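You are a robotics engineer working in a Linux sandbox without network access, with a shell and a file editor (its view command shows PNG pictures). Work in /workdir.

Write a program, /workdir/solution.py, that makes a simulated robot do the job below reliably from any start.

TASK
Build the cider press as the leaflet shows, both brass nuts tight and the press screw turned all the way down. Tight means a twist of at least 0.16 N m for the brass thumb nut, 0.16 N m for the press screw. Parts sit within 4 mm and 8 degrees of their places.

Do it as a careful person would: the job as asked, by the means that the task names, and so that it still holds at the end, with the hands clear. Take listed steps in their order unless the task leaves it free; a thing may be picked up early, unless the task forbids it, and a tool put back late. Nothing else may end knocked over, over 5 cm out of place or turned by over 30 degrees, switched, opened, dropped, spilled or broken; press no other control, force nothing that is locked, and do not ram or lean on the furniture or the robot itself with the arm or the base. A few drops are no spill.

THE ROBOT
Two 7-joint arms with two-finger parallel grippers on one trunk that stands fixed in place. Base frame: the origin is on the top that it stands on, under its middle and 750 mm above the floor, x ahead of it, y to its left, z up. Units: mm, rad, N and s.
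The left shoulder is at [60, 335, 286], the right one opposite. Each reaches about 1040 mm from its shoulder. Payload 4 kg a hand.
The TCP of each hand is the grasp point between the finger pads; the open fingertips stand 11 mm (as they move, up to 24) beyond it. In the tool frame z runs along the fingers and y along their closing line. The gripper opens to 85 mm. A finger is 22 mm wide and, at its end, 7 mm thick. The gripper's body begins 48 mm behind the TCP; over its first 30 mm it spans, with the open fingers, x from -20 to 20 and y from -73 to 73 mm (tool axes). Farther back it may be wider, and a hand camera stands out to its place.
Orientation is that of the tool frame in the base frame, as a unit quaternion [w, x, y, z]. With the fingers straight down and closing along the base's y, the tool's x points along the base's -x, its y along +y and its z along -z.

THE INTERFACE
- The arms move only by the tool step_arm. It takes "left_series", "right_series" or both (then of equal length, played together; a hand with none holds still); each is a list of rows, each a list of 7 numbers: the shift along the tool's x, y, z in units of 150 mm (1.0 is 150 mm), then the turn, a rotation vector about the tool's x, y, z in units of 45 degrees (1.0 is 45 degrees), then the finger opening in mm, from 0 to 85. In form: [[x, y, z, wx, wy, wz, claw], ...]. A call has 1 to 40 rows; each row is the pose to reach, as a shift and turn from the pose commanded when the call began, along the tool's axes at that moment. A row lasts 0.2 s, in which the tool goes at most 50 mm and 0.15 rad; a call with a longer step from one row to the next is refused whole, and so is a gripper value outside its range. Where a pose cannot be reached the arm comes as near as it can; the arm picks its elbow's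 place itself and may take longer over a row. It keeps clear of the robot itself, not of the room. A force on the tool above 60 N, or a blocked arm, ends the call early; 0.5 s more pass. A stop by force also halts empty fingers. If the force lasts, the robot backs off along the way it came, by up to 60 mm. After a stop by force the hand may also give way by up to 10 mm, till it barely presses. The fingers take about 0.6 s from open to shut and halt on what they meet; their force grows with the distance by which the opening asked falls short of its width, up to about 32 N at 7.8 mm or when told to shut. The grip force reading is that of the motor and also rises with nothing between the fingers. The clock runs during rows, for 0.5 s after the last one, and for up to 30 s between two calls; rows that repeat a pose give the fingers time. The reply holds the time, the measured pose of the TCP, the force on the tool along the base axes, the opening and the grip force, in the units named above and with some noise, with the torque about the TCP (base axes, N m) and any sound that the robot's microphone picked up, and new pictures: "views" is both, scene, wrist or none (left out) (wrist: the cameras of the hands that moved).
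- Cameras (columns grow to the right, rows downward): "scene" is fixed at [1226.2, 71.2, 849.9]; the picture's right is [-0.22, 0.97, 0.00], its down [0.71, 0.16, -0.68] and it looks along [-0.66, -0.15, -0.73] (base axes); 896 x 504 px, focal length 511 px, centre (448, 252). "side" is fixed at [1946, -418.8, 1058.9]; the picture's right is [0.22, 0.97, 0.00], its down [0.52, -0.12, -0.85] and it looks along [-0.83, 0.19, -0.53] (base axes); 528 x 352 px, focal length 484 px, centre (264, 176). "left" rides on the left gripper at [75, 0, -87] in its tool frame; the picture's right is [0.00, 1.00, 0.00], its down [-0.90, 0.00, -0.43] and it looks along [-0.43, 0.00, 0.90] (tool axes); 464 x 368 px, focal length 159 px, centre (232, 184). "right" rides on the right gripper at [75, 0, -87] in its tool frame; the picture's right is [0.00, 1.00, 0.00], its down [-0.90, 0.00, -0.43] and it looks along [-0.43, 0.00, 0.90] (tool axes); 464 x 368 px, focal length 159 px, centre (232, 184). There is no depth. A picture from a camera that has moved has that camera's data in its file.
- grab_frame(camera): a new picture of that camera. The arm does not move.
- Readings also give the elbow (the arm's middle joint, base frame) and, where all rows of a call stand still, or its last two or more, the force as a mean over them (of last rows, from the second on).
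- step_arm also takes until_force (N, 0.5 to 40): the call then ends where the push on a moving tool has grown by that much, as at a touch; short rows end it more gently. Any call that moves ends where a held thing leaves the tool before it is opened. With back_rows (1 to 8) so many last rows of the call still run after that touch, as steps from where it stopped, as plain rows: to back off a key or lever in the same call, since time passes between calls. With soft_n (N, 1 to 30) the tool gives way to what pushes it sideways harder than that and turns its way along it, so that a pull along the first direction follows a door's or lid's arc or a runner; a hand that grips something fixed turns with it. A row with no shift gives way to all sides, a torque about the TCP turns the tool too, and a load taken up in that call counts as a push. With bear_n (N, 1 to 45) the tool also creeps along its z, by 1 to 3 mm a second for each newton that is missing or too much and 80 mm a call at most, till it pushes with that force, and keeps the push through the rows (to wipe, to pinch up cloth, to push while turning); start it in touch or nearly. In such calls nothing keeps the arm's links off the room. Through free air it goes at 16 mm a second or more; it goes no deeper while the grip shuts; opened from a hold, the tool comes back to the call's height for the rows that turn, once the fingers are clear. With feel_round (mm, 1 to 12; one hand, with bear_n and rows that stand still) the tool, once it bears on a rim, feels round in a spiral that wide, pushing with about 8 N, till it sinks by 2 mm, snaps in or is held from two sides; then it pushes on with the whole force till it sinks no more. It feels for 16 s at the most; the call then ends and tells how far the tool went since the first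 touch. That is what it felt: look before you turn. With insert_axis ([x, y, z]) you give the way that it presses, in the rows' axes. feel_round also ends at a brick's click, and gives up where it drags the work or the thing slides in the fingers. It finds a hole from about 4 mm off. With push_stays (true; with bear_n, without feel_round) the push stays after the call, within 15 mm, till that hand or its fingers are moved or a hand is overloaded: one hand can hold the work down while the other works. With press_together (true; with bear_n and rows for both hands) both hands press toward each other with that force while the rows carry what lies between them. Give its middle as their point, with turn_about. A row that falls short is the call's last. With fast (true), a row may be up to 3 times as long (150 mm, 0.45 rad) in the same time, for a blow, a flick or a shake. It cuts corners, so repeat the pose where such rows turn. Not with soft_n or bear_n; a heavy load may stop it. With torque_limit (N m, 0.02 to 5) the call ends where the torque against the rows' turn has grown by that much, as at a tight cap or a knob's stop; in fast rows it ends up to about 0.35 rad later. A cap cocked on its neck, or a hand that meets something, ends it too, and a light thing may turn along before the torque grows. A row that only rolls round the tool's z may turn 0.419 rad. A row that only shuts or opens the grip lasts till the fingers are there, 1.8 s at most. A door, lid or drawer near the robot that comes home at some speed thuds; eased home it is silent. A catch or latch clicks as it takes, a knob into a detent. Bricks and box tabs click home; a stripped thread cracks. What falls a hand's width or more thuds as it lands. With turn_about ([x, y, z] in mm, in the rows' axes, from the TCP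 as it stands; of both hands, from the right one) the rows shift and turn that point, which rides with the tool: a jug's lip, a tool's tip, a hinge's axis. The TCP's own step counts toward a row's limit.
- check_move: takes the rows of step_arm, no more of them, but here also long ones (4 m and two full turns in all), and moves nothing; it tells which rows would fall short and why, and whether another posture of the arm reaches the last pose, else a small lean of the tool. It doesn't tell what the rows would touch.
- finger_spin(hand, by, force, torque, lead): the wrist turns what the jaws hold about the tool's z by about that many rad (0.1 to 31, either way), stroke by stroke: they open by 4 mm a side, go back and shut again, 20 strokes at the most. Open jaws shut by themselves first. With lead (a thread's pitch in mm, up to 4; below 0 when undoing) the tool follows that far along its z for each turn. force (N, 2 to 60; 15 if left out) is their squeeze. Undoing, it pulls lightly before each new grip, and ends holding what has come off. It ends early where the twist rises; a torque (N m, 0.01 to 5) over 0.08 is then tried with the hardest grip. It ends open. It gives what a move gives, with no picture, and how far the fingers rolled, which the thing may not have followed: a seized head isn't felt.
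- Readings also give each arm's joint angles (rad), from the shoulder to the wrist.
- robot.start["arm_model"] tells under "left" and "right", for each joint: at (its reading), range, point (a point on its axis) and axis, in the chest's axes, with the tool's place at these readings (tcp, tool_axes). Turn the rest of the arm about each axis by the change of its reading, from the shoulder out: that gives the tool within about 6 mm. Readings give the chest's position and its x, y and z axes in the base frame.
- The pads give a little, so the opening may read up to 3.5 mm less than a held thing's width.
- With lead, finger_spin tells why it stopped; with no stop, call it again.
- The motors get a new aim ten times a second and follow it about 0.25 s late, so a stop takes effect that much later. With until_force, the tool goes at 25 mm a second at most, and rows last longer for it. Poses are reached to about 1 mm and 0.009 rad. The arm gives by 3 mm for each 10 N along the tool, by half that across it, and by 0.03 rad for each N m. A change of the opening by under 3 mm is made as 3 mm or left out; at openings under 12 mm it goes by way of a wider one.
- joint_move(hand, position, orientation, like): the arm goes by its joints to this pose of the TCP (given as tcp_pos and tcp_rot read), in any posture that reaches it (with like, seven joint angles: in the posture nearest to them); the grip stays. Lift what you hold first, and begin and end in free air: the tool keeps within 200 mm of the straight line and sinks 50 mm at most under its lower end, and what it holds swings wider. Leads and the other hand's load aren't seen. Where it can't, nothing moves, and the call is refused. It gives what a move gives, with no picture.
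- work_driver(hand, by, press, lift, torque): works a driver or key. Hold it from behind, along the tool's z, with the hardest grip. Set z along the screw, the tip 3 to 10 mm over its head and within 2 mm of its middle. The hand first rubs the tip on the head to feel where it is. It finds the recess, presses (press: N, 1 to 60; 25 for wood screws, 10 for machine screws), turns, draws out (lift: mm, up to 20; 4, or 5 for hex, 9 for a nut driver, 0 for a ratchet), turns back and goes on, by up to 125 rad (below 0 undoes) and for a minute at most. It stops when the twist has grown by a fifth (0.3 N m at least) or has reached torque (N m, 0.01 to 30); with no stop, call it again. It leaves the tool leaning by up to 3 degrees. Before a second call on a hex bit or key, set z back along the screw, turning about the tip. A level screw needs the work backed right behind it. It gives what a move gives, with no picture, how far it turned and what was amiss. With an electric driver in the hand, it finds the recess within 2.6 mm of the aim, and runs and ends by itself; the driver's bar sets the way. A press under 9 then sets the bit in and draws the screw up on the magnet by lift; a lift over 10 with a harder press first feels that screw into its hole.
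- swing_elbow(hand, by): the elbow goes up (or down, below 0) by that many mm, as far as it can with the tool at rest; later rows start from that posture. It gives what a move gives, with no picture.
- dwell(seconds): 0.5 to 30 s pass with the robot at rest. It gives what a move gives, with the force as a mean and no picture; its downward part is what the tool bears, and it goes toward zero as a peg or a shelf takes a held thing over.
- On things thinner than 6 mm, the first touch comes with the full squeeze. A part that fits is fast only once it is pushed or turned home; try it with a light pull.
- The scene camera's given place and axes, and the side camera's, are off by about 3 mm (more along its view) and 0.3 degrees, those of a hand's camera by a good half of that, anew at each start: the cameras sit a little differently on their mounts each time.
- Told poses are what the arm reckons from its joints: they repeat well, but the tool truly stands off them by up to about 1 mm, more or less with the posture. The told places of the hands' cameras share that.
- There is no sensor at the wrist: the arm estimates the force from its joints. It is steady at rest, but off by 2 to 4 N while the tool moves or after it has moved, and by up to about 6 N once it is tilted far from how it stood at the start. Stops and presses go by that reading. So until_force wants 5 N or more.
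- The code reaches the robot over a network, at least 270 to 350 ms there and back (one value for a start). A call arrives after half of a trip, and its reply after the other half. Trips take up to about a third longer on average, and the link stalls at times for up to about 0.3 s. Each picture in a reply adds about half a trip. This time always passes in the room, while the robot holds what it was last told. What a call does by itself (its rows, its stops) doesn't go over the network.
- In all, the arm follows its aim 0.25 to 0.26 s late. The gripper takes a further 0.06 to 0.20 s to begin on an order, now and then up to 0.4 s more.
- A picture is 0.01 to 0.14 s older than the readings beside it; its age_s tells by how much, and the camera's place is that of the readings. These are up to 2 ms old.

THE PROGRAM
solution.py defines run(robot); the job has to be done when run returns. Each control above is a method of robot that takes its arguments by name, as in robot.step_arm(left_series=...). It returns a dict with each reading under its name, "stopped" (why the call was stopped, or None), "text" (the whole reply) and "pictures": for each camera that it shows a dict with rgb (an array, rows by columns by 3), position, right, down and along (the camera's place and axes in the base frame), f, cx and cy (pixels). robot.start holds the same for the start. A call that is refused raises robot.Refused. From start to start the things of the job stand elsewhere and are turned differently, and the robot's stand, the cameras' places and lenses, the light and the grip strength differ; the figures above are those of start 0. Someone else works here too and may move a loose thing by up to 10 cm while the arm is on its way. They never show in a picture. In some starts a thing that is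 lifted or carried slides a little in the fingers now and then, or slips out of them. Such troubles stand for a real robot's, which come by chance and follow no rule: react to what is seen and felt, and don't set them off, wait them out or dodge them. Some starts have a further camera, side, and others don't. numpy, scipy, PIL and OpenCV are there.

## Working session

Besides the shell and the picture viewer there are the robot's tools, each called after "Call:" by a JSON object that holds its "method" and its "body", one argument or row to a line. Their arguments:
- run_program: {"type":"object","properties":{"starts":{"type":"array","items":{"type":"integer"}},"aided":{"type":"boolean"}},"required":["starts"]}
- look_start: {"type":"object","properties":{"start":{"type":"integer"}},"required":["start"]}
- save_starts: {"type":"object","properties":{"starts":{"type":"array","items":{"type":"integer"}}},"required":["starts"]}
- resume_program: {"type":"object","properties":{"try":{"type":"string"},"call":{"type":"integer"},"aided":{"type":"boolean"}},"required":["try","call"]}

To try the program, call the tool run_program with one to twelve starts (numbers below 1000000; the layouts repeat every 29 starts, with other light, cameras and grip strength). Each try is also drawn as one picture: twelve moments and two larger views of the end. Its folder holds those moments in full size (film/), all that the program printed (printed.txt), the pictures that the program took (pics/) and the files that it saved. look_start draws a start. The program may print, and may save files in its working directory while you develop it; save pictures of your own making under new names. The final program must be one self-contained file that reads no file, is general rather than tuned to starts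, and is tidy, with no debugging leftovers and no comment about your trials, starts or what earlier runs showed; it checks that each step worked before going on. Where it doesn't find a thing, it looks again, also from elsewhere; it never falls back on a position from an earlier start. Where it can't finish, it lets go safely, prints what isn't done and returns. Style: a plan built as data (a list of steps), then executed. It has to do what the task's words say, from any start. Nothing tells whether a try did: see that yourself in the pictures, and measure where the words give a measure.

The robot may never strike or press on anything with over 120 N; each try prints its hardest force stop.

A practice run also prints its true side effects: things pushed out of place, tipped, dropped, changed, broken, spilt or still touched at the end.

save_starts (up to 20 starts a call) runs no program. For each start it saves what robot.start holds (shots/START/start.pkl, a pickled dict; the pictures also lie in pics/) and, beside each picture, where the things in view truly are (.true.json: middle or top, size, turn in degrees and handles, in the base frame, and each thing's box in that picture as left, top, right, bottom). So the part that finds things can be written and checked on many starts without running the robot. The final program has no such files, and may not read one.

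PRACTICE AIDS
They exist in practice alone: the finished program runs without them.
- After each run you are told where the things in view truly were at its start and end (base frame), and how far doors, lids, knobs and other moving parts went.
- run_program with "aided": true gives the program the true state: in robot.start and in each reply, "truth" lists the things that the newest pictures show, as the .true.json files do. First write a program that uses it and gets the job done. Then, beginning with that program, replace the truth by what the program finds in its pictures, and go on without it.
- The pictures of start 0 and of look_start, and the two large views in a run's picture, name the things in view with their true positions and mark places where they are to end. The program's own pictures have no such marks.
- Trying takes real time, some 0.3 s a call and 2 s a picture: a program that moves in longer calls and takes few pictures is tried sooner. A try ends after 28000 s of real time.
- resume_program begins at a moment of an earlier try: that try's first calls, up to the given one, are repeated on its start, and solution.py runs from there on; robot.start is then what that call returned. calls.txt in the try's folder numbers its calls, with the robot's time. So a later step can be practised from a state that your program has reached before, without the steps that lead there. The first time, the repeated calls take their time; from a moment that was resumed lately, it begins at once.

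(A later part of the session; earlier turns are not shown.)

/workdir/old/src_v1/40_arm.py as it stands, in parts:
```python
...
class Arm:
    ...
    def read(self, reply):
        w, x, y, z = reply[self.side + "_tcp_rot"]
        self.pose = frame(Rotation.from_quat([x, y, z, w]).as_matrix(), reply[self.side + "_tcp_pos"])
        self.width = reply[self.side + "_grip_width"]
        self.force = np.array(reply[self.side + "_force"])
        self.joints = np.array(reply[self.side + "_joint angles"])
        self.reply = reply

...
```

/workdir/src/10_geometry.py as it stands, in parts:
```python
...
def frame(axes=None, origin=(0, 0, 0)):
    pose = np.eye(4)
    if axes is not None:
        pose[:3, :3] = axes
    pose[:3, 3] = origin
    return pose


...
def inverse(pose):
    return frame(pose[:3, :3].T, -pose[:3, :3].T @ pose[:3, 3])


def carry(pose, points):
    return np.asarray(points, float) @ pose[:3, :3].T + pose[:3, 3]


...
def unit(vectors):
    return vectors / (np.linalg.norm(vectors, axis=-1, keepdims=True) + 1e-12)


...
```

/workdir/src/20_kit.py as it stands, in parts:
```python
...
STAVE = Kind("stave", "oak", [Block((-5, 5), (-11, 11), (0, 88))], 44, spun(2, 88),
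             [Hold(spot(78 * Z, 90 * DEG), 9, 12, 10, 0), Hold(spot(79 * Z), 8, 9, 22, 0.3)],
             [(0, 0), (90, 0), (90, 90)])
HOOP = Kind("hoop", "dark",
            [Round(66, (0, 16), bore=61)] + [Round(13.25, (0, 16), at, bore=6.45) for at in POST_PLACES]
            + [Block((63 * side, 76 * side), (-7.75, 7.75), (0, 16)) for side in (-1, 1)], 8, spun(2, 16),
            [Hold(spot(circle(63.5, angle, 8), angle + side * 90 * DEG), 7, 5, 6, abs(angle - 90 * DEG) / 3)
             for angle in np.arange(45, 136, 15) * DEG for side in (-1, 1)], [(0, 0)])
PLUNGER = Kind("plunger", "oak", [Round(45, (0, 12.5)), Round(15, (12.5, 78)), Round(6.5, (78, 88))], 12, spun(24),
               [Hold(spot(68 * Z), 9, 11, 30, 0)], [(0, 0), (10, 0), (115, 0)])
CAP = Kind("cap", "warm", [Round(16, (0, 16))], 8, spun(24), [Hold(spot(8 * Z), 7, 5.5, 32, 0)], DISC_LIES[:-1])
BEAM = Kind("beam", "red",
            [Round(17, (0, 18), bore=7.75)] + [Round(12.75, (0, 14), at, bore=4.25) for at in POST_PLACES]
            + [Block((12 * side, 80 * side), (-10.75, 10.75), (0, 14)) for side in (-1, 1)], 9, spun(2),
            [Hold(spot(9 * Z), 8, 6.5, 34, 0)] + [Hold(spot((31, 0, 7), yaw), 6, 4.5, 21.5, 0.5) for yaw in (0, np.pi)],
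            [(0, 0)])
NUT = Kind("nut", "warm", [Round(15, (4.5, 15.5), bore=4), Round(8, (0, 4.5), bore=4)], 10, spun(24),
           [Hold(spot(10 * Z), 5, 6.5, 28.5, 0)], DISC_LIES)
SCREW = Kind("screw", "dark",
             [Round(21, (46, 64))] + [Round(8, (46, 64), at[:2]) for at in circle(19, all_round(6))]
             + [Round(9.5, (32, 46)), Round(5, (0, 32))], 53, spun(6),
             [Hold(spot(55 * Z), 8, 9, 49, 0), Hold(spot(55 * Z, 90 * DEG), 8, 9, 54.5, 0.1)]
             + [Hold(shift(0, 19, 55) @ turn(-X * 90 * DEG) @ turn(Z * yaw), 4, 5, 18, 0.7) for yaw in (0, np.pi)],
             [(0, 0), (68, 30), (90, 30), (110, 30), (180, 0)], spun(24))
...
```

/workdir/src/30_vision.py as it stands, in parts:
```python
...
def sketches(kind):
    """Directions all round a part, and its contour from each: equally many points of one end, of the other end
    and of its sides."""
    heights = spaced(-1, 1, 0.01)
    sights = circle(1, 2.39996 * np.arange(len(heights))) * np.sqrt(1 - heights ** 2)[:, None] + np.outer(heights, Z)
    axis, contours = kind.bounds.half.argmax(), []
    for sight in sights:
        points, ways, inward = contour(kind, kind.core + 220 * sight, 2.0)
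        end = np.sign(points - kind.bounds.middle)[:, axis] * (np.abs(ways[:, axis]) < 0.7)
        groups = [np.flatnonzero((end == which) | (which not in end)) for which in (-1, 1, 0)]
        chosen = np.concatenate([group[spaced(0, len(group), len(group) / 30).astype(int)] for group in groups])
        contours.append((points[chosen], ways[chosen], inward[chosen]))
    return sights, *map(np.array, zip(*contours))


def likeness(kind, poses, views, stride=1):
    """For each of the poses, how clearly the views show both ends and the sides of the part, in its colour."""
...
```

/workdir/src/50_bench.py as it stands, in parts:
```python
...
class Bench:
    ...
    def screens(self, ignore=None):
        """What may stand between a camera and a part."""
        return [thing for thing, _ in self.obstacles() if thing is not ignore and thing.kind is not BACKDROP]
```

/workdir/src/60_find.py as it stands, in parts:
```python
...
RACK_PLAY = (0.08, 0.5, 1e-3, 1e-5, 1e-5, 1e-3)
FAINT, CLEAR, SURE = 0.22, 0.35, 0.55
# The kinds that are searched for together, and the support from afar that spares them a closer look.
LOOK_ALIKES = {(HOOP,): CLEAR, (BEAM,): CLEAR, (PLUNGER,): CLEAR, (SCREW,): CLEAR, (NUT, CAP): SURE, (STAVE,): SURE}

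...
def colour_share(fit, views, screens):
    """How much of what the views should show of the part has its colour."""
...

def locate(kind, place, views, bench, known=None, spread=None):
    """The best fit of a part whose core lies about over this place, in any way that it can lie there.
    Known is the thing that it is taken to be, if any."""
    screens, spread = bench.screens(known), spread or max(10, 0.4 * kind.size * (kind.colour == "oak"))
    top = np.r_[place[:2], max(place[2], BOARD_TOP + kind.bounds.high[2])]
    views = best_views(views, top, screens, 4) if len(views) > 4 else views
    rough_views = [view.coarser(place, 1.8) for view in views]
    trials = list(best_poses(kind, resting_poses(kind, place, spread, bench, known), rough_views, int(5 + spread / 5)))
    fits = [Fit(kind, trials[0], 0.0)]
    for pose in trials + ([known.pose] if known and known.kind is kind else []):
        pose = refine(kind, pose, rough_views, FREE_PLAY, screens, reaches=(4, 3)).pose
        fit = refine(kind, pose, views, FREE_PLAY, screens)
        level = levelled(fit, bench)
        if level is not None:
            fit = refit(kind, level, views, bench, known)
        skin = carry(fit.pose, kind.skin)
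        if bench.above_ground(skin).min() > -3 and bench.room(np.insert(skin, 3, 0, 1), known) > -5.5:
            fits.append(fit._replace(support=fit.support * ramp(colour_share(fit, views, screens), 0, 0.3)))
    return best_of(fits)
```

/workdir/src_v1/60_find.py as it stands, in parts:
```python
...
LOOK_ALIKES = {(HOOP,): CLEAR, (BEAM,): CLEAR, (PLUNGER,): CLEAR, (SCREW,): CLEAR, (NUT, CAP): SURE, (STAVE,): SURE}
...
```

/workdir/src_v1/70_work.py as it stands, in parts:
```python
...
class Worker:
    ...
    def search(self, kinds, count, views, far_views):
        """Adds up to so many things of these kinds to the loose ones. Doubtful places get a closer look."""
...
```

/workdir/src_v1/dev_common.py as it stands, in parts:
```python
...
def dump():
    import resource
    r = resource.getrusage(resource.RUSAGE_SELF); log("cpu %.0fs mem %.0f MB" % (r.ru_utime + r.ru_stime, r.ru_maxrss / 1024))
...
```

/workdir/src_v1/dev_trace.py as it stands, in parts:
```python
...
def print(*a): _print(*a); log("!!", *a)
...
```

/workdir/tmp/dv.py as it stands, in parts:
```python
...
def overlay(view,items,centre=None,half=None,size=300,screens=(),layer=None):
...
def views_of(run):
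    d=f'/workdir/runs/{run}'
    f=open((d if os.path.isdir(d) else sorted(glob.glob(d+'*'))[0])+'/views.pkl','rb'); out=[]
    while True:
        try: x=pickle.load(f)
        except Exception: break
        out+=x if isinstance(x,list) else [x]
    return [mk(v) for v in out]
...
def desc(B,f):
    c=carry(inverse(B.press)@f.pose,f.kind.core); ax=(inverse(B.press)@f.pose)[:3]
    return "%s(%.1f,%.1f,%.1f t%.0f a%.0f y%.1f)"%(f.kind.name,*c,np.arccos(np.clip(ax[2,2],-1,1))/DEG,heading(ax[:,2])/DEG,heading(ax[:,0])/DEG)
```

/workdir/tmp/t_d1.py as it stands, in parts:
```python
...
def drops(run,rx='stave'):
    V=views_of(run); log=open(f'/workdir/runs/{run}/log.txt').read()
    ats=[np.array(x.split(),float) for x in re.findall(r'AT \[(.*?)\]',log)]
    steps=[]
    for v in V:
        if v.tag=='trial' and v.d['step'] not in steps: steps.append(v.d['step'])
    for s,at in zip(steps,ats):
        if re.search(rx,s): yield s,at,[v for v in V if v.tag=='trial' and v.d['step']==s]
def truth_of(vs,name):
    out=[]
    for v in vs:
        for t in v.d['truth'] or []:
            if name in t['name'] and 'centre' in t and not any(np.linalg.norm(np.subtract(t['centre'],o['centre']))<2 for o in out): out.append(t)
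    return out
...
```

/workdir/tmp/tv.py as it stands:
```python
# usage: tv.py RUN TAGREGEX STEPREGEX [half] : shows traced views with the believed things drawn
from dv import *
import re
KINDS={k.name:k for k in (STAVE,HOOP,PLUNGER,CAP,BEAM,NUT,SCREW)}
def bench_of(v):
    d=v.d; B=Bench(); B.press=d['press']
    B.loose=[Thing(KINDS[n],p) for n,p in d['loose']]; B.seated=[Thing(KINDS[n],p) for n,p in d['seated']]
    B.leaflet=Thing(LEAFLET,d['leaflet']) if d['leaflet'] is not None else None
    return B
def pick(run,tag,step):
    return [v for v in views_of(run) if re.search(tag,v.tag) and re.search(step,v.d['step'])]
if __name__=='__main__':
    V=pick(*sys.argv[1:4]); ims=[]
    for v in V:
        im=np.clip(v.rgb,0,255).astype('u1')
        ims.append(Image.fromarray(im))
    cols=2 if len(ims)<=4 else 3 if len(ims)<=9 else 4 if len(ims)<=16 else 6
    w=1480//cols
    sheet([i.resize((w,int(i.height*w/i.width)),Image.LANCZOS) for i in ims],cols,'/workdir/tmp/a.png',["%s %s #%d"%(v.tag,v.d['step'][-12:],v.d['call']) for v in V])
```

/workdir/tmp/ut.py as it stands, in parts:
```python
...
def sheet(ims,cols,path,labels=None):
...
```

View /workdir/start0/pics/000_scene.png

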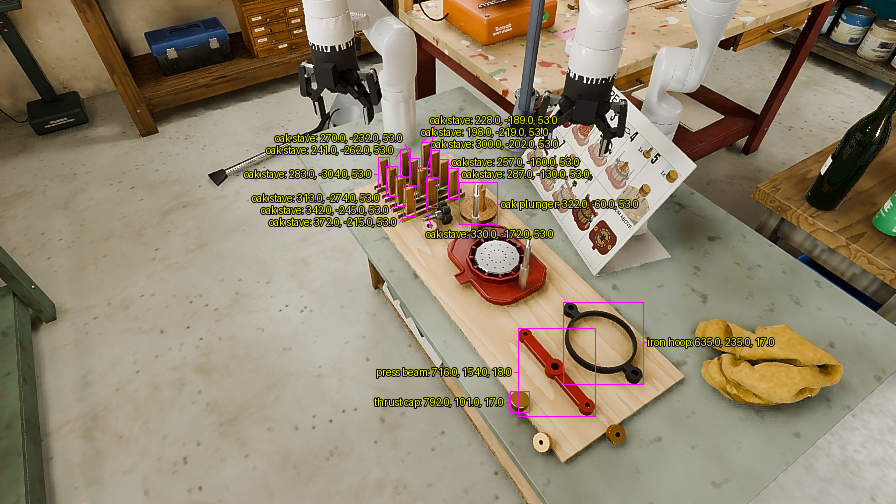

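```bash
cd /workdir && cut -c1-190 runs/021_start1/log.txt | tail -n +1 | awk 'NR<40 || NR>125' | head -170; ls /workdir
```

```text
FIT left [484.02  81.54   0.     0.     0.   791.2 ] [-0.28 -1.17  2.95 -7.22  5.96 -2.73]
FIT right [484.66  81.67   0.     0.     0.   787.23] [-1.7   0.37 -0.67 -1.56 -0.81 -3.61]
  locate search 17 hoop(264.3,51.8,17.0 t0 a-22 y-179.9) 0.45 col 0.50 6.4s
  locate search 17 beam(264.8,-61.8,18.0 t0 a-1 y0.1) 0.50 col 0.63 5.5s
  locate search 17 plunger(-166.0,65.4,21.0 t0 a-120 y20.0) 0.47 col 0.85 20.4s
  locate search 17 screw(-174.6,-168.7,25.7 t90 a-96 y-5.4) 0.44 col 0.70 7.9s
  locate search 17 nut(174.0,-119.1,19.0 t0 a152 y-150.0) 0.38 col 0.87 1.9s
  locate search 17 cap(174.9,-120.0,17.0 t0 a129 y-29.9) 0.59 col 0.79 1.7s
  locate search 17 nut(361.7,-128.3,19.0 t0 a-4 y-119.9) 0.59 col 0.86 1.3s
  locate search 17 cap(359.3,-128.3,24.2 t28 a179 y180.0) 0.42 col 0.70 0.9s
  locate search 17 nut(297.9,-139.5,19.0 t0 a112 y0.0) 0.54 col 0.65 1.3s
  locate search 17 cap(297.6,-138.5,17.5 t12 a-127 y-120.0) 0.38 col 0.55 0.9s
  locate search 17 nut(-266.1,43.4,25.2 t59 a-177 y-180.0) 0.22 col 0.69 1.1s
  locate search 17 cap(-259.3,40.6,24.6 t91 a-2 y178.8) 0.19 col 0.70 0.8s
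  locate search 17 nut(-222.1,49.9,22.2 t45 a179 y-180.0) 0.23 col 0.74 1.1s
  locate search 17 cap(-219.6,50.9,26.1 t92 a178 y-0.3) 0.17 col 0.68 1.0s
  locate search 17 nut(-264.1,10.8,24.4 t46 a-180 y-180.0) 0.24 col 0.74 1.1s
  locate search 17 cap(-258.2,6.3,27.5 t44 a-180 y-180.0) 0.24 col 0.70 0.9s
  locate search 17 nut(-345.8,22.3,21.4 t33 a179 y-180.0) 0.30 col 0.69 1.0s
  locate search 17 cap(-344.4,19.0,24.7 t96 a-2 y178.7) 0.24 col 0.69 0.9s
  locate search 2 nut(297.2,-140.4,19.0 t0 a-17 y179.8) 0.52 col 0.63 1.1s
  locate search 2 cap(297.9,-140.6,16.2 t22 a173 y149.6) 0.45 col 0.52 0.7s
STOCK 165s 12 hoop(264.3,51.8,17.0 t0 a-22 y-179.9) beam(264.8,-61.8,18.0 t0 a-1 y0.1) plunger(-166.0,65.4,21.0 t0 a-120 y20.0) screw(-174.6,-168.7,25.7 t90 a-96 y-5.4) cap(174.9,-120.0,17.0
== set stave 1  #48 211s
  plan left w10 tip [-0.   -2.08 66.18] lean 10/10 ease 1.00/1.00 -> stave(51.2,13.7,71.0 t0 a0 y15.0) 0.3s
  width 10.1
  see_load stave sup 0.64 d [-0.28  0.29 -0.07] [-0.01 -0.66  0.  ] 1
  sieve [-1.61  0.3   0.25]
  feel touch [49.7  14.22 27.14] left 5.1 F [-1.9, 0.6, 3.7]
  see_seated stave sup 0.54 d [ 0.36 -0.5  -0.  ] [ 0.05  0.04 -0.24] 1
== set stave 2  #59 246s
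  plan left w10 tip [-0.   -0.87 65.66] lean 10/10 ease 1.00/1.00 -> stave(51.2,-13.7,71.0 t0 a0 y-15.0) 0.3s
  width 10.1
  see_load stave sup 0.51 d [-0.69  0.06  0.01] [-0.   -0.28  0.  ] 1
  sieve [-1.04  0.41  0.34]
  feel touch [ 49.83 -13.57  27.08] left 5.1 F [-1.1, -0.9, 2.3]
  see_seated stave sup 0.60 d [-0.82  0.16  0.  ] [0.05 0.15 2.23] 1
== set stave 3  #70 284s
  plan right w10 tip [ 0.   -2.08 66.18] lean 10/10 ease 0.97/1.00 -> stave(-51.2,13.7,71.0 t0 a0 y-15.0) 0.3s
  feel touch [  1.28  -0.28 139.18] left 32.5 F [-2.8, 4.8, -0.2]
    off [ 0.42 -0.35  3.7 ] [ 3.59  2.65 -2.23] [ 0.53  0.44  0.04  1.77 -0.01  0.93 -1.28]
  feel touch [  0.26   0.77 139.24] left 32.8 F [-2.6, 1.7, -1.9]
  feel touch [  0.38   0.84 138.79] left 31.2 F [-3.5, 2.5, 0.0]
    off [-1.61 -1.78  1.49] [10.37 -3.18 -0.37] [ 0.52  0.44  0.04  1.76 -0.01  0.95 -1.27]
  feel touch [  0.46   0.84 136.08] left 29.4 F [-3.0, 2.4, -4.2]
  feel touch [  0.11   0.89 128.29] left 21.1 F [-3.4, 3.3, -1.3]
    off [-0.77 -1.2   1.6 ] [5.43 3.42 2.23] [ 0.53  0.45  0.04  1.79 -0.01  0.91 -1.28]
  feel touch [  0.37   0.79 125.25] left 18.3 F [-5.5, 3.2, -1.5]
    off [-1.54 -1.85  1.69] [12.2  -2.42  0.41] [ 0.53  0.46  0.04  1.78 -0.01  0.91 -1.27]
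  feel touch [  0.21   0.81 123.87] left 17.7 F [-1.9, 3.9, -2.1]
  feel touch [  0.28   0.89 108.79] left 1.6 F [-2.9, 3.0, -1.7]
  see_seated hoop sup 0.57 d [0.2 1.5 0. ] [-0.79  0.15  0.59] 1
== put the plunger in  #227 779s
  locate examine 2 plunger(-164.3,67.2,13.3 t1 a-82 y10.0) 0.31 col 0.90 3.8s
!! put the plunger in: the plunger is no longer where it was
  locate search 9 plunger(-166.5,66.0,21.0 t0 a-16 y20.0) 0.51 col 0.86 5.7s
STOCK 36s 0 beam(264.8,-61.8,18.0 t0 a-1 y0.1) screw(-174.6,-168.7,25.7 t90 a-96 y-5.4) cap(174.9,-120.0,17.0 t0 a129 y-29.9) nut(361.7,-128.3,19.0 t0 a-4 y-119.9) nut(297.2,-140.4,19.0 t0 a
== put the plunger in  #252 831s
  locate examine 2 plunger(-164.2,67.3,12.7 t0 a-51 y10.0) 0.31 col 0.90 3.9s
!! put the plunger in: the plunger is no longer where it was
    off [0.52 1.92 1.5 ] [-0.16  4.47 -8.75] [-0.45  0.42 -0.2   1.23  0.08  1.5   1.27]
  locate search 9 plunger(-165.9,66.0,21.0 t0 a-92 y9.9) 0.46 col 0.85 7.1s
STOCK 50s 0 beam(264.8,-61.8,18.0 t0 a-1 y0.1) screw(-174.6,-168.7,25.7 t90 a-96 y-5.4) cap(174.9,-120.0,17.0 t0 a129 y-29.9) nut(361.7,-128.3,19.0 t0 a-4 y-119.9) nut(297.2,-140.4,19.0 t0 a
== put the plunger in  #279 904s
    off [-1.62 -0.91 -0.43] [-2.45 -1.42  2.24] [ 0.85  0.58 -0.34  2.    0.32  0.62 -0.88]
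  locate examine 2 plunger(-164.2,66.0,21.0 t0 a-25 y0.0) 0.45 col 0.89 4.0s
  plan left w30 tip [-0.  0. 57.] lean 0/0 ease 1.00/1.00 -> plunger(0.0,0.0,54.0 t0 a0 y15.0) 0.2s
  take_hold plunger sup 0.35 d [ 0.59  1.16 -0.  ] [-0.  0.  0.] 1
  width 29.9
  see_load plunger sup 0.41 d [-0.27 -0.03 -0.01] [-0.   -0.72 -0.  ] 1
  sieve None
  feel touch [-0.37 -0.7  41.9 ] left 4.9 F [-0.3, 1.2, 2.1]
  see_seated plunger sup 0.47 d [-0.11  0.13  0.  ] [0.14 0.31 0.  ] 1
== put the cap on the plunger  #295 963s
    off [ 0.17  1.57 -0.14] [-3.86 -1.04  7.93] [ 0.34  1.02 -0.06  1.01  0.06  1.11 -0.92]
  locate examine 2 nut(174.5,-119.9,19.0 t0 a-66 y0.0) 0.42 col 0.96 0.7s
  locate examine 2 cap(174.5,-120.5,17.0 t0 a-18 y90.0) 0.54 col 0.89 0.5s
  plan left w32 tip [-0.   0.   2.5] lean 0/0 ease 0.81/1.00 -> cap(0.0,0.0,128.0 t0 a0 y30.0) 0.5s
  take_hold cap sup 0.60 d [ 0.07 -0.03  0.  ] [ 0. -0.  0.] 1
  width 31.7
  see_load cap sup 0.43 d [0.95 0.03 0.  ] [-0.   -0.18  0.  ] 1
  see_guide plunger sup 0.39 d [-0.15  0.43  0.  ] [0. 0. 0.] 1
  feel touch [  0.26   0.62 120.21] left 5.2 F [-3.5, 1.8, 2.0]
  see_seated cap sup 0.55 d [0.44 0.42 0.  ] [0.01 0.02 0.  ] 1
== put the beam on the posts  #311 1007s
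  locate examine 2 beam(263.8,-62.6,18.0 t0 a-8 y0.2) 0.63 col 0.61 1.2s
  plan left w34 tip [ 0.  -0.   2.5] lean 0/0 ease 0.87/1.00 -> beam(0.0,0.0,160.0 t0 a0 y180.0) 0.1s
  take_hold beam sup 0.74 d [ 0.5   0.01 -0.  ] [-0.    0.   -0.12] 1
  width 33.8
  see_load beam sup 0.54 d [ 0.58 -0.1  -0.  ] [-0.   -0.31 -0.11] 1
  see_guide hoop sup 0.52 d [-1.11  1.28 -0.  ] [-0.   -0.   -0.57] 1
  feel touch [ -1.45   1.14 151.2 ] left 5.2 F [-1.3, 1.4, -0.7]
  see_seated beam sup 0.65 d [ 0.02 -0.25  0.  ] [ 0.02 -0.04  1.02] 1
== put nut 1 on its post  #328 1062s
  locate examine 2 nut(360.7,-130.4,19.0 t0 a-21 y-89.9) 0.54 col 0.56 0.7s
  locate examine 2 cap(361.1,-130.9,15.9 t18 a152 y120.0) 0.46 col 0.46 0.4s
  plan none 0.0s 24
  plan left w28 tip [3.09 3.09 6.75] lean 20/20 ease 0.83/1.00 -> nut(210.0,-85.0,19.0 t0 a0 y-60.0) 2.3s
  take_hold nut sup 0.65 d [-0.   -0.79 -0.  ] [ 0. -0. -0.] 1
  width 28.1
  see_load nut sup 0.46 d [ 0.5   0.01 -0.  ] [-0.   -0.06 -0.  ] 1
  feel touch [209.96 -84.99   9.08] left 5.1 F [-0.6, 3.2, 2.6]
  locate examine 2 nut(209.7,-85.2,19.0 t0 a51 y30.0) 0.58 col 0.93 0.7s
  locate examine 2 cap(209.5,-83.9,14.1 t16 a-72 y-59.9) 0.43 col 0.81 0.5s
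  plan left w28 tip [-0.   0.   3.5] lean 0/0 ease 1.00/1.00 -> nut(-86.0,0.0,184.0 t0 a0 y105.0) 0.0s
  take_hold nut sup 0.71 d [ 0.42  0.53 -0.  ] [-0. -0. -0.] 1
  width 29.5
    off [-0.6  -0.51  1.5 ] [-1.08 -0.17  1.34] [ 0.68  0.47 -0.04  1.53  0.01  1.13 -1.5 ]
  see_load nut sup 0.44 d [-0.05 -0.01  0.  ] [-0.   -0.01 -0.  ] 1
  see_guide beam sup 0.65 d [1.2  0.38 0.  ] [-0.   -0.    1.03] 1
  feel touch [-85.23  -1.26 180.  ] left 11.0 F [-1.4, 2.2, 2.2]
  feel touch [-83.61  -1.62 180.3 ] left 11.3 F [-2.3, 3.1, 3.6]
  feel touch [-86.04   0.44 172.3 ] left 3.3 F [-2.5, 1.0, 2.3]
  see_seated nut sup 0.60 d [-0.67  1.18  0.  ] [-0.01 -0.    0.  ] 1
== tighten nut 1  #363 1171s
  plan left w28 tip [ 0.  -0.   3.5] lean 0/0 ease 1.00/1.00 -> nut(-84.8,-1.1,184.0 t0 a160 y106.0) 0.0s
  take_hold nut sup 0.54 d [3.48 0.01 0.01] [-0. -0.  0.] 1
  width 27.7
  feel touch [-88.05   0.72 201.3 ] left 4.2 F [-2.5, 2.2, -0.4]
   #370 finger_spin t=1070.4 fingers rolled: 13.963 | strokes: 5
   #371 finger_spin t=1142.4 fingers rolled: 15.708 | strokes: 6
   #372 finger_spin t=1204.8 fingers rolled: 9.652 | strokes: 6 | stopped: the twist at the wrist rose to the torque asked for
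  see_seated nut sup 0.47 d [0.05 0.04 0.  ] [-0.01  0.01  0.  ] 1
== put nut 2 on its post  #374 1610s
  locate examine 2 nut(297.5,-139.8,19.0 t0 a45 y-90.0) 0.46 col 0.75 0.7s
  locate examine 2 cap(297.5,-141.6,14.8 t16 a157 y120.1) 0.47 col 0.62 0.4s
!! put nut 2 on its post: no nut was found
    off [ 1.24  1.51 -0.61] [-1.04 -3.87 -3.55] [ 1.29  0.57 -0.27  1.49  0.16  1.1  -1.07]
    off [-0.19  2.63  1.04] [-1.   -1.73  7.22] [ 0.64  0.59 -0.61  1.49  0.35  1.18  0.79]
STOCK 48s 0 screw(-174.6,-168.7,25.7 t90 a-96 y-5.4) cap(297.5,-141.6,14.8 t16 a157 y120.1) leaflet True cloth True
== put nut 2 on its post  #401 1672s
  locate examine 2 nut(296.8,-141.3,19.0 t0 a-8 y-59.9) 0.44 col 0.73 0.7s
  locate examine 2 cap(297.5,-140.4,15.7 t18 a57 y60.0) 0.40 col 0.70 0.5s
  plan none 0.0s 24
  plan left w28 tip [3.79 2.19 6.75] lean 20/20 ease 1.00/1.00 -> nut(180.0,-85.0,19.0 t0 a0 y-30.0) 2.5s
  take_hold nut sup 0.60 d [ 0.14 -0.67  0.05] [ 0.  0. -0.] 1
  width 29.2
  see_load nut sup 0.44 d [ 0.16  0.02 -0.01] [-0.  -0.1 -0. ] 1
  feel touch [180.11 -85.03   9.16] left 5.2 F [-1.0, 2.5, 2.1]
  locate examine 2 nut(179.1,-85.7,19.1 t13 a52 y60.0) 0.51 col 0.95 0.6s
  locate examine 2 cap(177.7,-85.0,17.1 t13 a-159 y-150.0) 0.33 col 0.84 0.5s
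  plan left w28 tip [0.   0.   5.45] lean 13/0 ease 1.00/1.00 -> nut(86.0,-0.0,184.0 t0 a0 y15.0) 0.2s
  take_hold nut sup 0.52 d [0.21 0.21 0.04] [ 0.06 -0.01 -0.27] 1
  width 29.2
  see_load nut sup 0.33 d [-0.11 -0.01 -0.  ] [ 0.   -0.13  0.  ] 1
  see_guide beam sup 0.69 d [-0.5  -0.76  0.  ] [0.   0.   0.97] 1
  feel touch [ 84.45   1.29 172.19] left 3.2 F [-4.3, 1.9, 3.3]
  see_seated nut sup 0.59 d [-1.86  0.61 -0.  ] [-0.01  0.01 -0.  ] 1
== tighten nut 2  #432 1763s
  plan left w28 tip [ 0.  -0.   3.5] lean 0/0 ease 1.00/1.00 -> nut(85.5,0.7,184.0 t0 a-5 y16.0) 0.0s
  take_hold nut sup 0.63 d [ 0.45 -0.72  0.  ] [-0. -0.  0.] 1
  width 29.5
  feel touch [ 85.4   1.6 200.8] left 3.9 F [-3.0, -1.1, 1.6]
   #439 finger_spin t=1438.4 fingers rolled: 17.453 | strokes: 6
   #440 finger_spin t=1510.5 fingers rolled: 15.708 | strokes: 6
   #441 finger_spin t=1559.1 fingers rolled: 6.51 | strokes: 5 | stopped: the twist at the wrist rose to the torque asked for
  see_seated nut sup 0.52 d [-1.23 -0.7  -0.  ] [-0.01  0.02 -0.  ] 1
== put the screw into the beam  #443 2190s
  locate examine 2 screw(-176.1,-169.3,23.5 t91 a-96 y-4.2) 0.43 col 0.80 1.5s
  plan right w54 tip [ 5.97 -3.45 49.21] lean 41/50 ease 1.00/1.00 -> screw(0.0,0.0,199.0 t0 a0 y-30.0) 0.1s
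    off [0.3  1.34 1.54] [-4.05 -1.53 -1.81] [-0.02  0.98  0.03  1.38 -0.55  1.35 -0.55]
  take_hold screw sup 0.64 d [-2.29 -0.85  2.  ] [0.46 0.01 0.53] 1
  width 54.7
  see_load screw sup 0.44 d [-0.28 -0.    0.01] [-0.    0.52  0.  ] 1
  see_guide beam sup 0.27 d [-0.04 -0.09  0.  ] [-0.    0.    0.54] 1
    off [ 2.64 -0.01 -1.68] [-1.17  2.51  0.86] [ 1.41  0.71  0.36  1.59  0.84  0.9  -1.95]
  feel free [  0.26  -0.59 144.12] left 3.1 F [0.1, -1.2, 4.6]
    off [ 1.88 -0.01 -1.18] [-3.73  0.18  1.5 ] [ 1.41  0.71  0.36  1.59  0.84  0.9  -1.95]
  see_seated screw sup 0.52 d [-0.26  0.03  0.  ] [ 0.02 -0.03  0.11] 1
  see_seated screw sup 0.14 d [-1.18 -1.13 -0.  ] [ 0.02 -0.   -3.16] 1
build.sh
old
pics
runs
shots
solution.py
src
src_v1
start0
tmp
```

```bash
cd /workdir/tmp && cat > t_ex.py <<'EOF'
# examine views: support / likeness of each look-alike
from tv import *
import dv
cv2.setNumThreads(1)
NAME={'hoop':HOOP,'plunger':PLUNGER,'cap':CAP,'beam':BEAM,'nut':NUT,'screw':SCREW}
for run in sys.argv[1:]:
    V=[v for v in views_of(run) if v.tag=='examine']
    for a,b in zip(V[::2],V[1::2]):
        B=bench_of(a); kind=next((k for n,k in NAME.items() if re.search(r'(the|put) '+n,a.d['step'].replace('on the','').replace('into the',''))),STAVE)
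        kinds=next(k for k in LOOK_ALIKES if kind in k)
        aim=lambda t:sum(np.linalg.norm(np.cross(unit(t.core-v.eye),carry(frame(v.pose[:3,:3]),unit(np.array([0,.0,1]))))) for v in (a,b))
        th=min((t for t in B.loose if t.kind in kinds),key=aim); out=[]
        for k in kinds:
            t=time.time(); f=locate(k,th.core,[a,b],B,th)
            out.append('%s s%.2f m%.2f c%.2f'%(desc(B,f),f.support,likeness(k,f.pose[None],[a,b])[0],colour_share(f,[a,b],B.screens(th))))
        print(run[2:3]+run[9:],a.d['step'][4:14].ljust(10),' | '.join(out))
EOF
(python t_ex.py 021_start0 021_start1 021_start2 021_start4 021_start7 > o1.txt 2>&1 &  python t_ex.py 022_start0 022_start2 022_start3 022_start5 022_start8 > o2.txt 2>&1; wait); cat o1.txt o2.txt
```

```text
10 the hoop o hoop(265.3,51.7,17.0 t0 a-165 y0.0) s0.64 m0.36 c0.37
10 the plunge plunger(-165.0,64.4,21.0 t0 a136 y70.0) s0.45 m0.33 c0.81
10 the cap on nut(281.2,-153.9,19.0 t0 a160 y-0.0) s0.32 m0.38 c0.78 | cap(280.9,-154.5,17.0 t0 a136 y180.0) s0.69 m0.59 c0.68
10 the beam o beam(265.0,-62.3,18.0 t0 a-134 y0.0) s0.64 m0.58 c0.61
10 nut 1 on i nut(412.9,-53.3,12.8 t34 a-6 y0.1) s0.77 m0.60 c0.76 | cap(413.9,-53.5,9.5 t9 a161 y-112.4) s0.42 m0.46 c0.57
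10 nut 1 on i nut(211.2,-60.0,19.0 t0 a50 y-167.8) s0.64 m0.52 c0.64 | cap(210.4,-60.3,17.0 t0 a18 y145.8) s0.33 m0.34 c0.51
10 nut 2 on i nut(357.7,-166.0,13.1 t46 a-89 y-89.9) s0.55 m0.55 c0.81 | cap(356.8,-162.2,15.9 t32 a-89 y-56.8) s0.38 m0.43 c0.56
10 nut 2 on i nut(209.7,15.0,19.0 t0 a83 y-79.0) s0.66 m0.64 c0.88 | cap(210.9,15.2,17.0 t0 a170 y-116.0) s0.35 m0.46 c0.69
10 the screw  screw(-182.2,-22.3,34.9 t89 a82 y169.8) s0.51 m0.18 c0.39
11 the hoop o hoop(264.5,51.5,17.0 t0 a36 y0.5) s0.55 m0.46 c0.64
11 the plunge plunger(-164.4,66.3,21.0 t0 a30 y-30.4) s0.43 m0.36 c0.77
11 the plunge plunger(-164.3,66.5,21.0 t0 a27 y39.5) s0.39 m0.34 c0.78
11 the plunge plunger(-164.2,66.1,21.0 t0 a-27 y-99.4) s0.45 m0.34 c0.73
11 the cap on nut(174.5,-119.9,19.0 t0 a-76 y-120.6) s0.43 m0.44 c0.96 | cap(174.5,-120.5,17.0 t0 a-25 y64.6) s0.53 m0.58 c0.89
11 the beam o beam(263.8,-62.6,18.0 t0 a-11 y0.2) s0.63 m0.56 c0.61
11 nut 1 on i nut(360.6,-130.4,19.0 t0 a-15 y-179.4) s0.55 m0.40 c0.56 | cap(360.3,-128.0,21.3 t30 a2 y0.0) s0.36 m0.32 c0.53
11 nut 1 on i nut(209.7,-85.3,19.0 t0 a42 y-26.1) s0.57 m0.61 c0.93 | cap(210.7,-82.9,17.0 t0 a-124 y68.1) s0.32 m0.28 c0.83
11 nut 2 on i nut(297.5,-139.8,19.0 t0 a41 y179.8) s0.47 m0.45 c0.75 | cap(296.0,-141.3,17.0 t0 a91 y-0.0) s0.30 m0.38 c0.59
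11 nut 2 on i nut(296.8,-141.3,19.0 t0 a-4 y-180.0) s0.45 m0.51 c0.72 | cap(299.1,-139.7,17.0 t0 a-174 y-0.0) s0.36 m0.39 c0.67
11 nut 2 on i nut(179.2,-85.8,18.7 t12 a61 y20.1) s0.49 m0.47 c0.95 | cap(176.2,-84.6,19.7 t20 a138 y-171.8) s0.27 m0.30 c0.82
11 the screw  screw(-176.1,-169.3,23.5 t91 a-96 y-4.3) s0.43 m0.30 c0.80
12 the hoop o hoop(265.5,53.6,17.0 t0 a50 y-179.6) s0.60 m0.32 c0.34
12 the plunge plunger(-164.6,65.8,21.0 t0 a-66 y10.0) s0.46 m0.41 c0.92
12 the cap on nut(102.2,-165.7,16.5 t21 a-87 y-158.7) s0.36 m0.35 c0.66 | cap(102.4,-165.2,12.9 t23 a-92 y-119.0) s0.61 m0.51 c0.61
12 the beam o beam(265.5,-60.4,18.0 t0 a-4 y0.4) s0.67 m0.45 c0.60
12 nut 1 on i nut(375.5,-116.5,19.0 t0 a-99 y5.4) s0.58 m0.40 c0.54 | cap(374.9,-115.7,17.0 t0 a-64 y62.4) s0.35 m0.31 c0.56
12 nut 1 on i nut(210.5,-10.9,19.0 t0 a-77 y112.4) s0.55 m0.64 c0.86 | cap(209.6,-10.5,17.0 t0 a-16 y124.4) s0.31 m0.38 c0.68
12 nut 2 on i nut(217.2,-126.7,19.0 t0 a33 y-26.3) s0.64 m0.42 c0.60 | cap(216.1,-126.0,17.0 t0 a-6 y-0.1) s0.27 m0.31 c0.56
12 the screw  screw(-148.6,-144.0,32.3 t90 a108 y-162.3) s0.36 m0.15 c0.22
14 stave 11   stave(-14.9,80.5,20.9 t92 a-0 y89.8) s0.14 m0.08 c0.11
14 stave 11   stave(25.2,73.3,32.8 t89 a0 y90.4) s0.13 m0.09 c0.15
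14 stave 11   stave(31.9,79.9,39.3 t82 a-2 y89.9) s0.29 m0.08 c0.31
17 the hoop o hoop(265.5,51.8,17.0 t0 a-123 y0.3) s0.53 m0.41 c0.48
17 the plunge plunger(-164.6,64.8,21.0 t0 a-47 y-50.3) s0.41 m0.33 c0.71
17 the cap on nut(204.4,-163.1,15.2 t27 a-89 y-22.5) s0.38 m0.40 c0.68 | cap(204.4,-161.7,12.7 t30 a-90 y-54.8) s0.65 m0.66 c0.63
17 the beam o beam(264.7,-62.1,18.0 t0 a-20 y-0.0) s0.47 m0.58 c0.67
17 nut 1 on i nut(429.0,-86.8,10.0 t0 a76 y153.8) s0.66 m0.51 c0.50 | cap(428.7,-85.8,8.0 t0 a-131 y158.8) s0.31 m0.26 c0.35
17 nut 1 on i nut(210.1,-34.7,19.0 t0 a31 y-120.0) s0.53 m0.59 c0.88 | cap(212.3,-34.6,17.0 t0 a-159 y-57.4) s0.30 m0.39 c0.69
17 nut 2 on i nut(289.7,-143.1,19.0 t0 a78 y95.2) s0.48 m0.48 c0.71 | cap(291.5,-143.0,17.0 t0 a132 y-0.1) s0.30 m0.33 c0.62
17 nut 2 on i nut(209.5,-35.2,19.0 t0 a-5 y-26.4) s0.51 m0.59 c0.88 | cap(212.0,-35.1,17.0 t0 a-153 y-55.5) s0.32 m0.40 c0.70
17 nut 2 on i nut(34.9,88.3,22.2 t62 a-90 y-90.0) s0.24 m0.25 c0.64 | cap(42.9,92.1,24.2 t62 a-91 y-90.0) s0.23 m0.23 c0.63
20 the hoop o hoop(265.1,51.3,17.0 t0 a67 y-0.0) s0.58 m0.37 c0.41
20 the plunge plunger(-164.9,65.6,21.0 t0 a46 y-60.0) s0.43 m0.36 c0.78
20 the cap on nut(281.1,-153.5,19.0 t0 a-129 y63.7) s0.32 m0.34 c0.74 | cap(281.1,-154.5,17.0 t0 a119 y172.3) s0.49 m0.53 c0.64
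20 the beam o beam(265.2,-62.2,18.0 t0 a-11 y-0.1) s0.58 m0.55 c0.63
20 nut 1 on i nut(412.6,-53.2,14.2 t34 a-7 y44.0) s0.64 m0.60 c0.80 | cap(412.8,-53.8,10.1 t13 a100 y152.1) s0.34 m0.32 c0.54
20 nut 2 on i nut(357.8,-165.9,14.3 t47 a-92 y-90.0) s0.61 m0.54 c0.80 | cap(357.0,-162.8,14.0 t43 a-96 y-128.2) s0.39 m0.40 c0.65
20 the screw  screw(-182.9,-21.2,37.7 t81 a89 y163.0) s0.17 m0.09 c0.38
22 the hoop o hoop(265.1,53.6,17.0 t0 a-7 y0.3) s0.60 m0.33 c0.42
22 the plunge plunger(-164.5,65.2,21.0 t0 a-105 y-130.7) s0.45 m0.41 c0.90
22 the cap on nut(102.1,-165.7,16.6 t22 a-85 y-158.8) s0.37 m0.36 c0.66 | cap(102.3,-165.2,13.3 t25 a-88 y30.1) s0.62 m0.55 c0.60
22 the beam o beam(265.5,-60.6,18.0 t0 a-12 y0.4) s0.62 m0.47 c0.60
22 nut 1 on i nut(375.3,-117.2,19.0 t0 a-25 y-150.0) s0.50 m0.37 c0.52 | cap(374.5,-116.6,17.0 t0 a13 y-89.9) s0.34 m0.32 c0.52
22 nut 2 on i nut(216.8,-127.1,19.0 t0 a4 y-84.5) s0.63 m0.40 c0.60 | cap(215.7,-126.5,17.0 t0 a17 y62.6) s0.26 m0.28 c0.55
22 the screw  screw(-148.4,-144.2,33.0 t90 a107 y-162.5) s0.42 m0.17 c0.36
23 the hoop o hoop(265.7,52.0,17.0 t0 a71 y0.1) s0.57 m0.41 c0.53
23 the plunge plunger(-164.2,65.0,21.0 t0 a156 y-130.0) s0.45 m0.34 c0.74
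23 the cap on nut(213.8,-152.3,19.0 t0 a79 y118.9) s0.39 m0.39 c0.59 | cap(213.7,-152.2,17.0 t0 a-125 y150.1) s0.53 m0.49 c0.48
23 the beam o beam(265.5,-62.3,18.0 t0 a-170 y-179.9) s0.53 m0.55 c0.63
23 nut 1 on i nut(416.4,-18.7,10.0 t0 a40 y55.9) s0.59 m0.55 c0.74 | cap(415.1,-18.5,8.0 t0 a47 y-115.8) s0.29 m0.36 c0.53
23 nut 2 on i nut(260.2,-120.3,19.0 t0 a-1 y0.6) s0.61 m0.62 c0.83 | cap(261.8,-119.7,17.0 t0 a-179 y63.4) s0.30 m0.40 c0.66
23 the screw  screw(-183.1,-115.8,33.1 t91 a-78 y13.7) s0.42 m0.18 c0.32
25 the hoop o hoop(265.5,53.1,17.0 t0 a-83 y180.0) s0.63 m0.47 c0.52
25 the plunge plunger(-164.4,65.2,21.0 t0 a158 y50.3) s0.46 m0.27 c0.60
25 the cap on nut(179.8,-165.1,15.4 t21 a-92 y2.9) s0.43 m0.38 c0.60 | cap(180.0,-164.1,13.0 t24 a-89 y30.0) s0.70 m0.56 c0.52
25 the beam o beam(265.3,-61.0,18.0 t0 a-7 y0.0) s0.66 m0.60 c0.62
25 nut 1 on i nut(326.4,-134.0,19.0 t0 a-5 y149.4) s0.69 m0.53 c0.66 | cap(325.7,-133.9,17.0 t0 a51 y-0.1) s0.39 m0.36 c0.51
25 nut 2 on i nut(35.6,-163.7,13.5 t50 a-90 y-90.0) s0.64 m0.53 c0.67 | cap(37.2,-162.7,15.0 t60 a-94 y-89.9) s0.31 m0.24 c0.40
28 the hoop o hoop(265.8,52.1,17.0 t0 a157 y179.8) s0.58 m0.36 c0.41
28 the plunge plunger(-164.4,64.4,21.0 t0 a115 y29.7) s0.44 m0.38 c0.73
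28 the cap on nut(155.6,-135.5,19.0 t0 a-148 y61.2) s0.40 m0.54 c0.94 | cap(155.6,-135.5,17.0 t0 a-104 y0.0) s0.63 m0.73 c0.81
28 the beam o beam(265.6,-61.8,18.0 t0 a-8 y179.8) s0.61 m0.54 c0.56
28 nut 1 on i nut(382.3,-127.3,19.0 t0 a11 y145.8) s0.57 m0.52 c0.69 | cap(382.2,-127.6,17.0 t0 a-102 y-180.0) s0.40 m0.37 c0.61
28 nut 2 on i nut(254.1,-165.2,13.0 t13 a-78 y-119.5) s0.62 m0.49 c0.55 | cap(255.2,-164.6,17.7 t62 a158 y129.5) s0.25 m0.31 c0.37
28 the screw  screw(-66.2,-169.5,27.2 t77 a-45 y22.9) s0.38 m0.20 c0.41
```

```bash
cd /workdir/tmp && cat > t_sc.py <<'EOF'
from tv import *
ims=[];lab=[]
for run in ('022_start0','021_start0','021_start2','022_start8'):
    V=[v for v in pick(run,'examine','screw')][:2]
    B=bench_of(V[0]); th=[t for t in B.loose if t.kind is SCREW][0]
    f=locate(SCREW,th.core,V,B,th)
    print(run,desc(B,th),desc(B,f),f.support,[(t['name'],carry(inverse(B.press),t['centre']).round(1),t.get('tilt')) for t in (V[0].d['truth'] or []) if 'screw' in t['name']])
    for v in V: ims.append(overlay(v,[(SCREW,f.pose)],size=360,centre=th.core,half=55)); lab.append(run)
sheet(ims,4,'a.png',lab)
EOF
python t_sc.py; grep -n "screw" ../runs/022_start0/log.txt | cut -c1-200
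```

```text
022_start0 screw(-181.6,-22.2,33.4 t89 a82 y170.8) screw(-182.9,-21.2,37.7 t81 a89 y163.0) 0.17320098846934717 []
021_start0 screw(-182.2,-22.2,33.5 t89 a82 y170.4) screw(-182.2,-22.3,34.9 t89 a82 y169.8) 0.5056867482598563 []
021_start2 screw(-149.8,-144.5,32.3 t90 a107 y-162.6) screw(-148.6,-144.0,32.3 t90 a108 y-162.3) 0.35701455873180465 []
022_start8 screw(-66.3,-169.7,25.3 t79 a-45 y26.6) screw(-66.2,-169.5,27.2 t77 a-45 y22.9) 0.38310127779939285 []
10:  locate search 17 screw(-367.4,333.5,34.7 t69 a-14 y46.4) 0.17 col 0.82 5.9s
11:  locate search 17 screw(-182.2,-23.5,34.5 t95 a85 y-175.0) 0.33 col 0.25 8.5s
12:  locate search 17 screw(187.8,56.3,62.0 t0 a0 y-0.0) 0.00 col 0.00 4.5s
13:  locate search 17 screw(-333.2,293.8,34.9 t69 a-49 y10.6) 0.14 col 0.31 4.0s
14:  locate search 17 screw(336.5,54.6,62.0 t0 a0 y-0.0) 0.00 col 0.00 2.6s
15:  locate search 2 screw(-181.6,-22.2,33.4 t89 a82 y170.8) 0.44 col 0.34 1.7s
34:STOCK 195s 12 hoop(265.5,51.5,17.0 t0 a-152 y179.9) beam(264.9,-61.8,18.0 t0 a8 y-0.0) plunger(-165.0,64.9,21.0 t0 a-75 y-60.0) screw(-181.6,-22.2,33.4 t89 a82 y170.8) cap(281.0,-153.7,17.0 t0 a-34
174:== put the screw into the beam  #325 893s
175:  locate examine 2 screw(-182.8,-32.3,36.0 t68 a84 y140.8) 0.43 col 0.37 1.5s
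176:  plan left w54 tip [ 4.72 -2.73 51.85] lean 8/60 ease 1.00/1.00 -> screw(0.0,0.0,199.0 t0 a0 y-135.0) 1.1s
177:  take_hold screw sup 0.57 d [ 1.   -0.16  0.13] [ 0.08  0.01 -0.58] 1
179:  DROP screw row 18 [-14.23 -14.35 198.16]
180:!! the screw slipped out of the fingers
```

View /workdir/tmp/a.png

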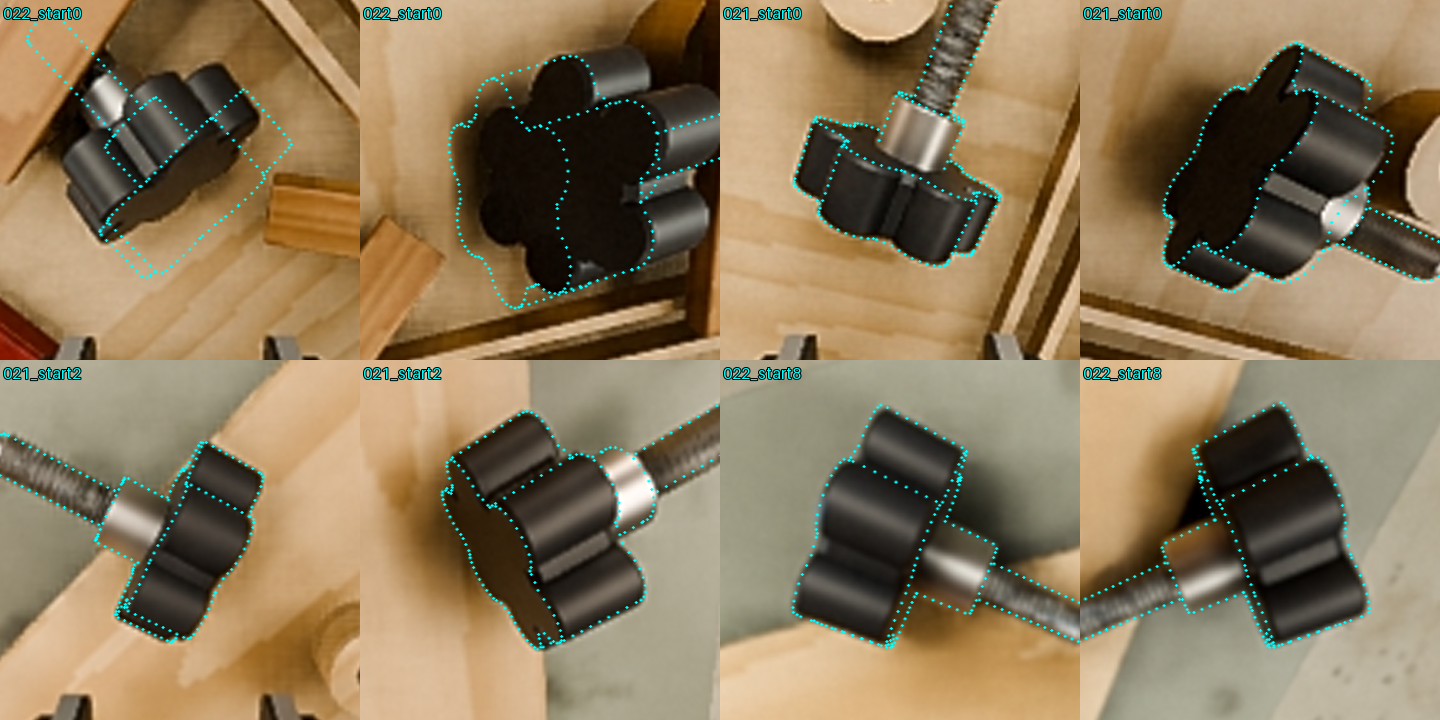

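```bash
cd /workdir && python - <<'EOF'
import re
p='src/30_vision.py'; s=open(p).read()
s=s.replace("end = np.sign(points - kind.bounds.middle)[:, axis]","end = np.sign(points - kind.core)[:, axis]")
open(p,'w').write(s)
p='src/60_find.py'; s=open(p).read()
s=s.replace("def locate(kind, place, views, bench, known=None, spread=None):","def locate(kind, place, views, bench, known=None, spread=NEAR):")
s=s.replace('''    screens, spread = bench.screens(known), spread or max(10, 0.4 * kind.size * (kind.colour == "oak"))
''','''    screens = bench.screens(known)
''')
s=s.replace("FAINT, CLEAR, SURE = 0.22, 0.35, 0.55\n","FAINT, CLEAR, SURE = 0.22, 0.35, 0.55\nNEAR, WIDE = 18.0, 120.0\n")
open(p,'w').write(s)
EOF
cd tmp; python t_sc.py
cat > t_d7.py <<'EOF'
# wide search for dropped non-stave parts
from t_d1 import *
NAME={'hoop':HOOP,'plunger':PLUNGER,'cap':CAP,'beam':BEAM,'nut':NUT,'screw':SCREW}
out=[]
for run in sys.argv[2:]:
    for s,at,vs in drops(run,'put'):
        kind=next(k for n,k in NAME.items() if re.search(r'^put (the )?'+n,s))
        B=bench_of(vs[0]); t=time.time()
        T=truth_of(vs,kind.name)
        f=locate(kind,at,vs,B,spread=WIDE)
        print(run[-1],desc(B,f),'s%.2f m%.2f %.0fs'%(f.support,likeness(kind,f.pose[None],vs)[0],time.time()-t),'at',carry(inverse(B.press),at)[:2].round(),[(carry(inverse(B.press),x['centre']).round().tolist(),x.get('tilt')) for x in T],flush=True)
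        out.append((run,s,kind.name,f.pose,f.support))
pickle.dump(out,open(sys.argv[1],'wb'))
EOF
(python t_d7.py d7a.pkl 022_start0 022_start2  > o1.txt 2>&1 &  python t_d7.py d7b.pkl 022_start3 022_start5 022_start8 > o2.txt 2>&1; wait); cat o1.txt o2.txt
```

```text
022_start0 screw(-181.6,-22.2,33.4 t89 a82 y170.8) screw(-182.8,-32.3,36.1 t68 a84 y140.8) 0.43106494373148724 []
021_start0 screw(-182.2,-22.2,33.5 t89 a82 y170.4) screw(-182.2,-22.3,34.9 t89 a82 y169.8) 0.5056867482598563 []
021_start2 screw(-149.8,-144.5,32.3 t90 a107 y-162.6) screw(-148.6,-144.0,32.3 t90 a108 y-162.3) 0.35701455873180465 []
022_start8 screw(-66.3,-169.7,25.3 t79 a-45 y26.6) screw(-66.2,-169.5,27.2 t77 a-45 y22.9) 0.38310127779939285 []
Still running in the background as job /tmp/bash_jobs.1000/c273002805ca (pid 8521).
```

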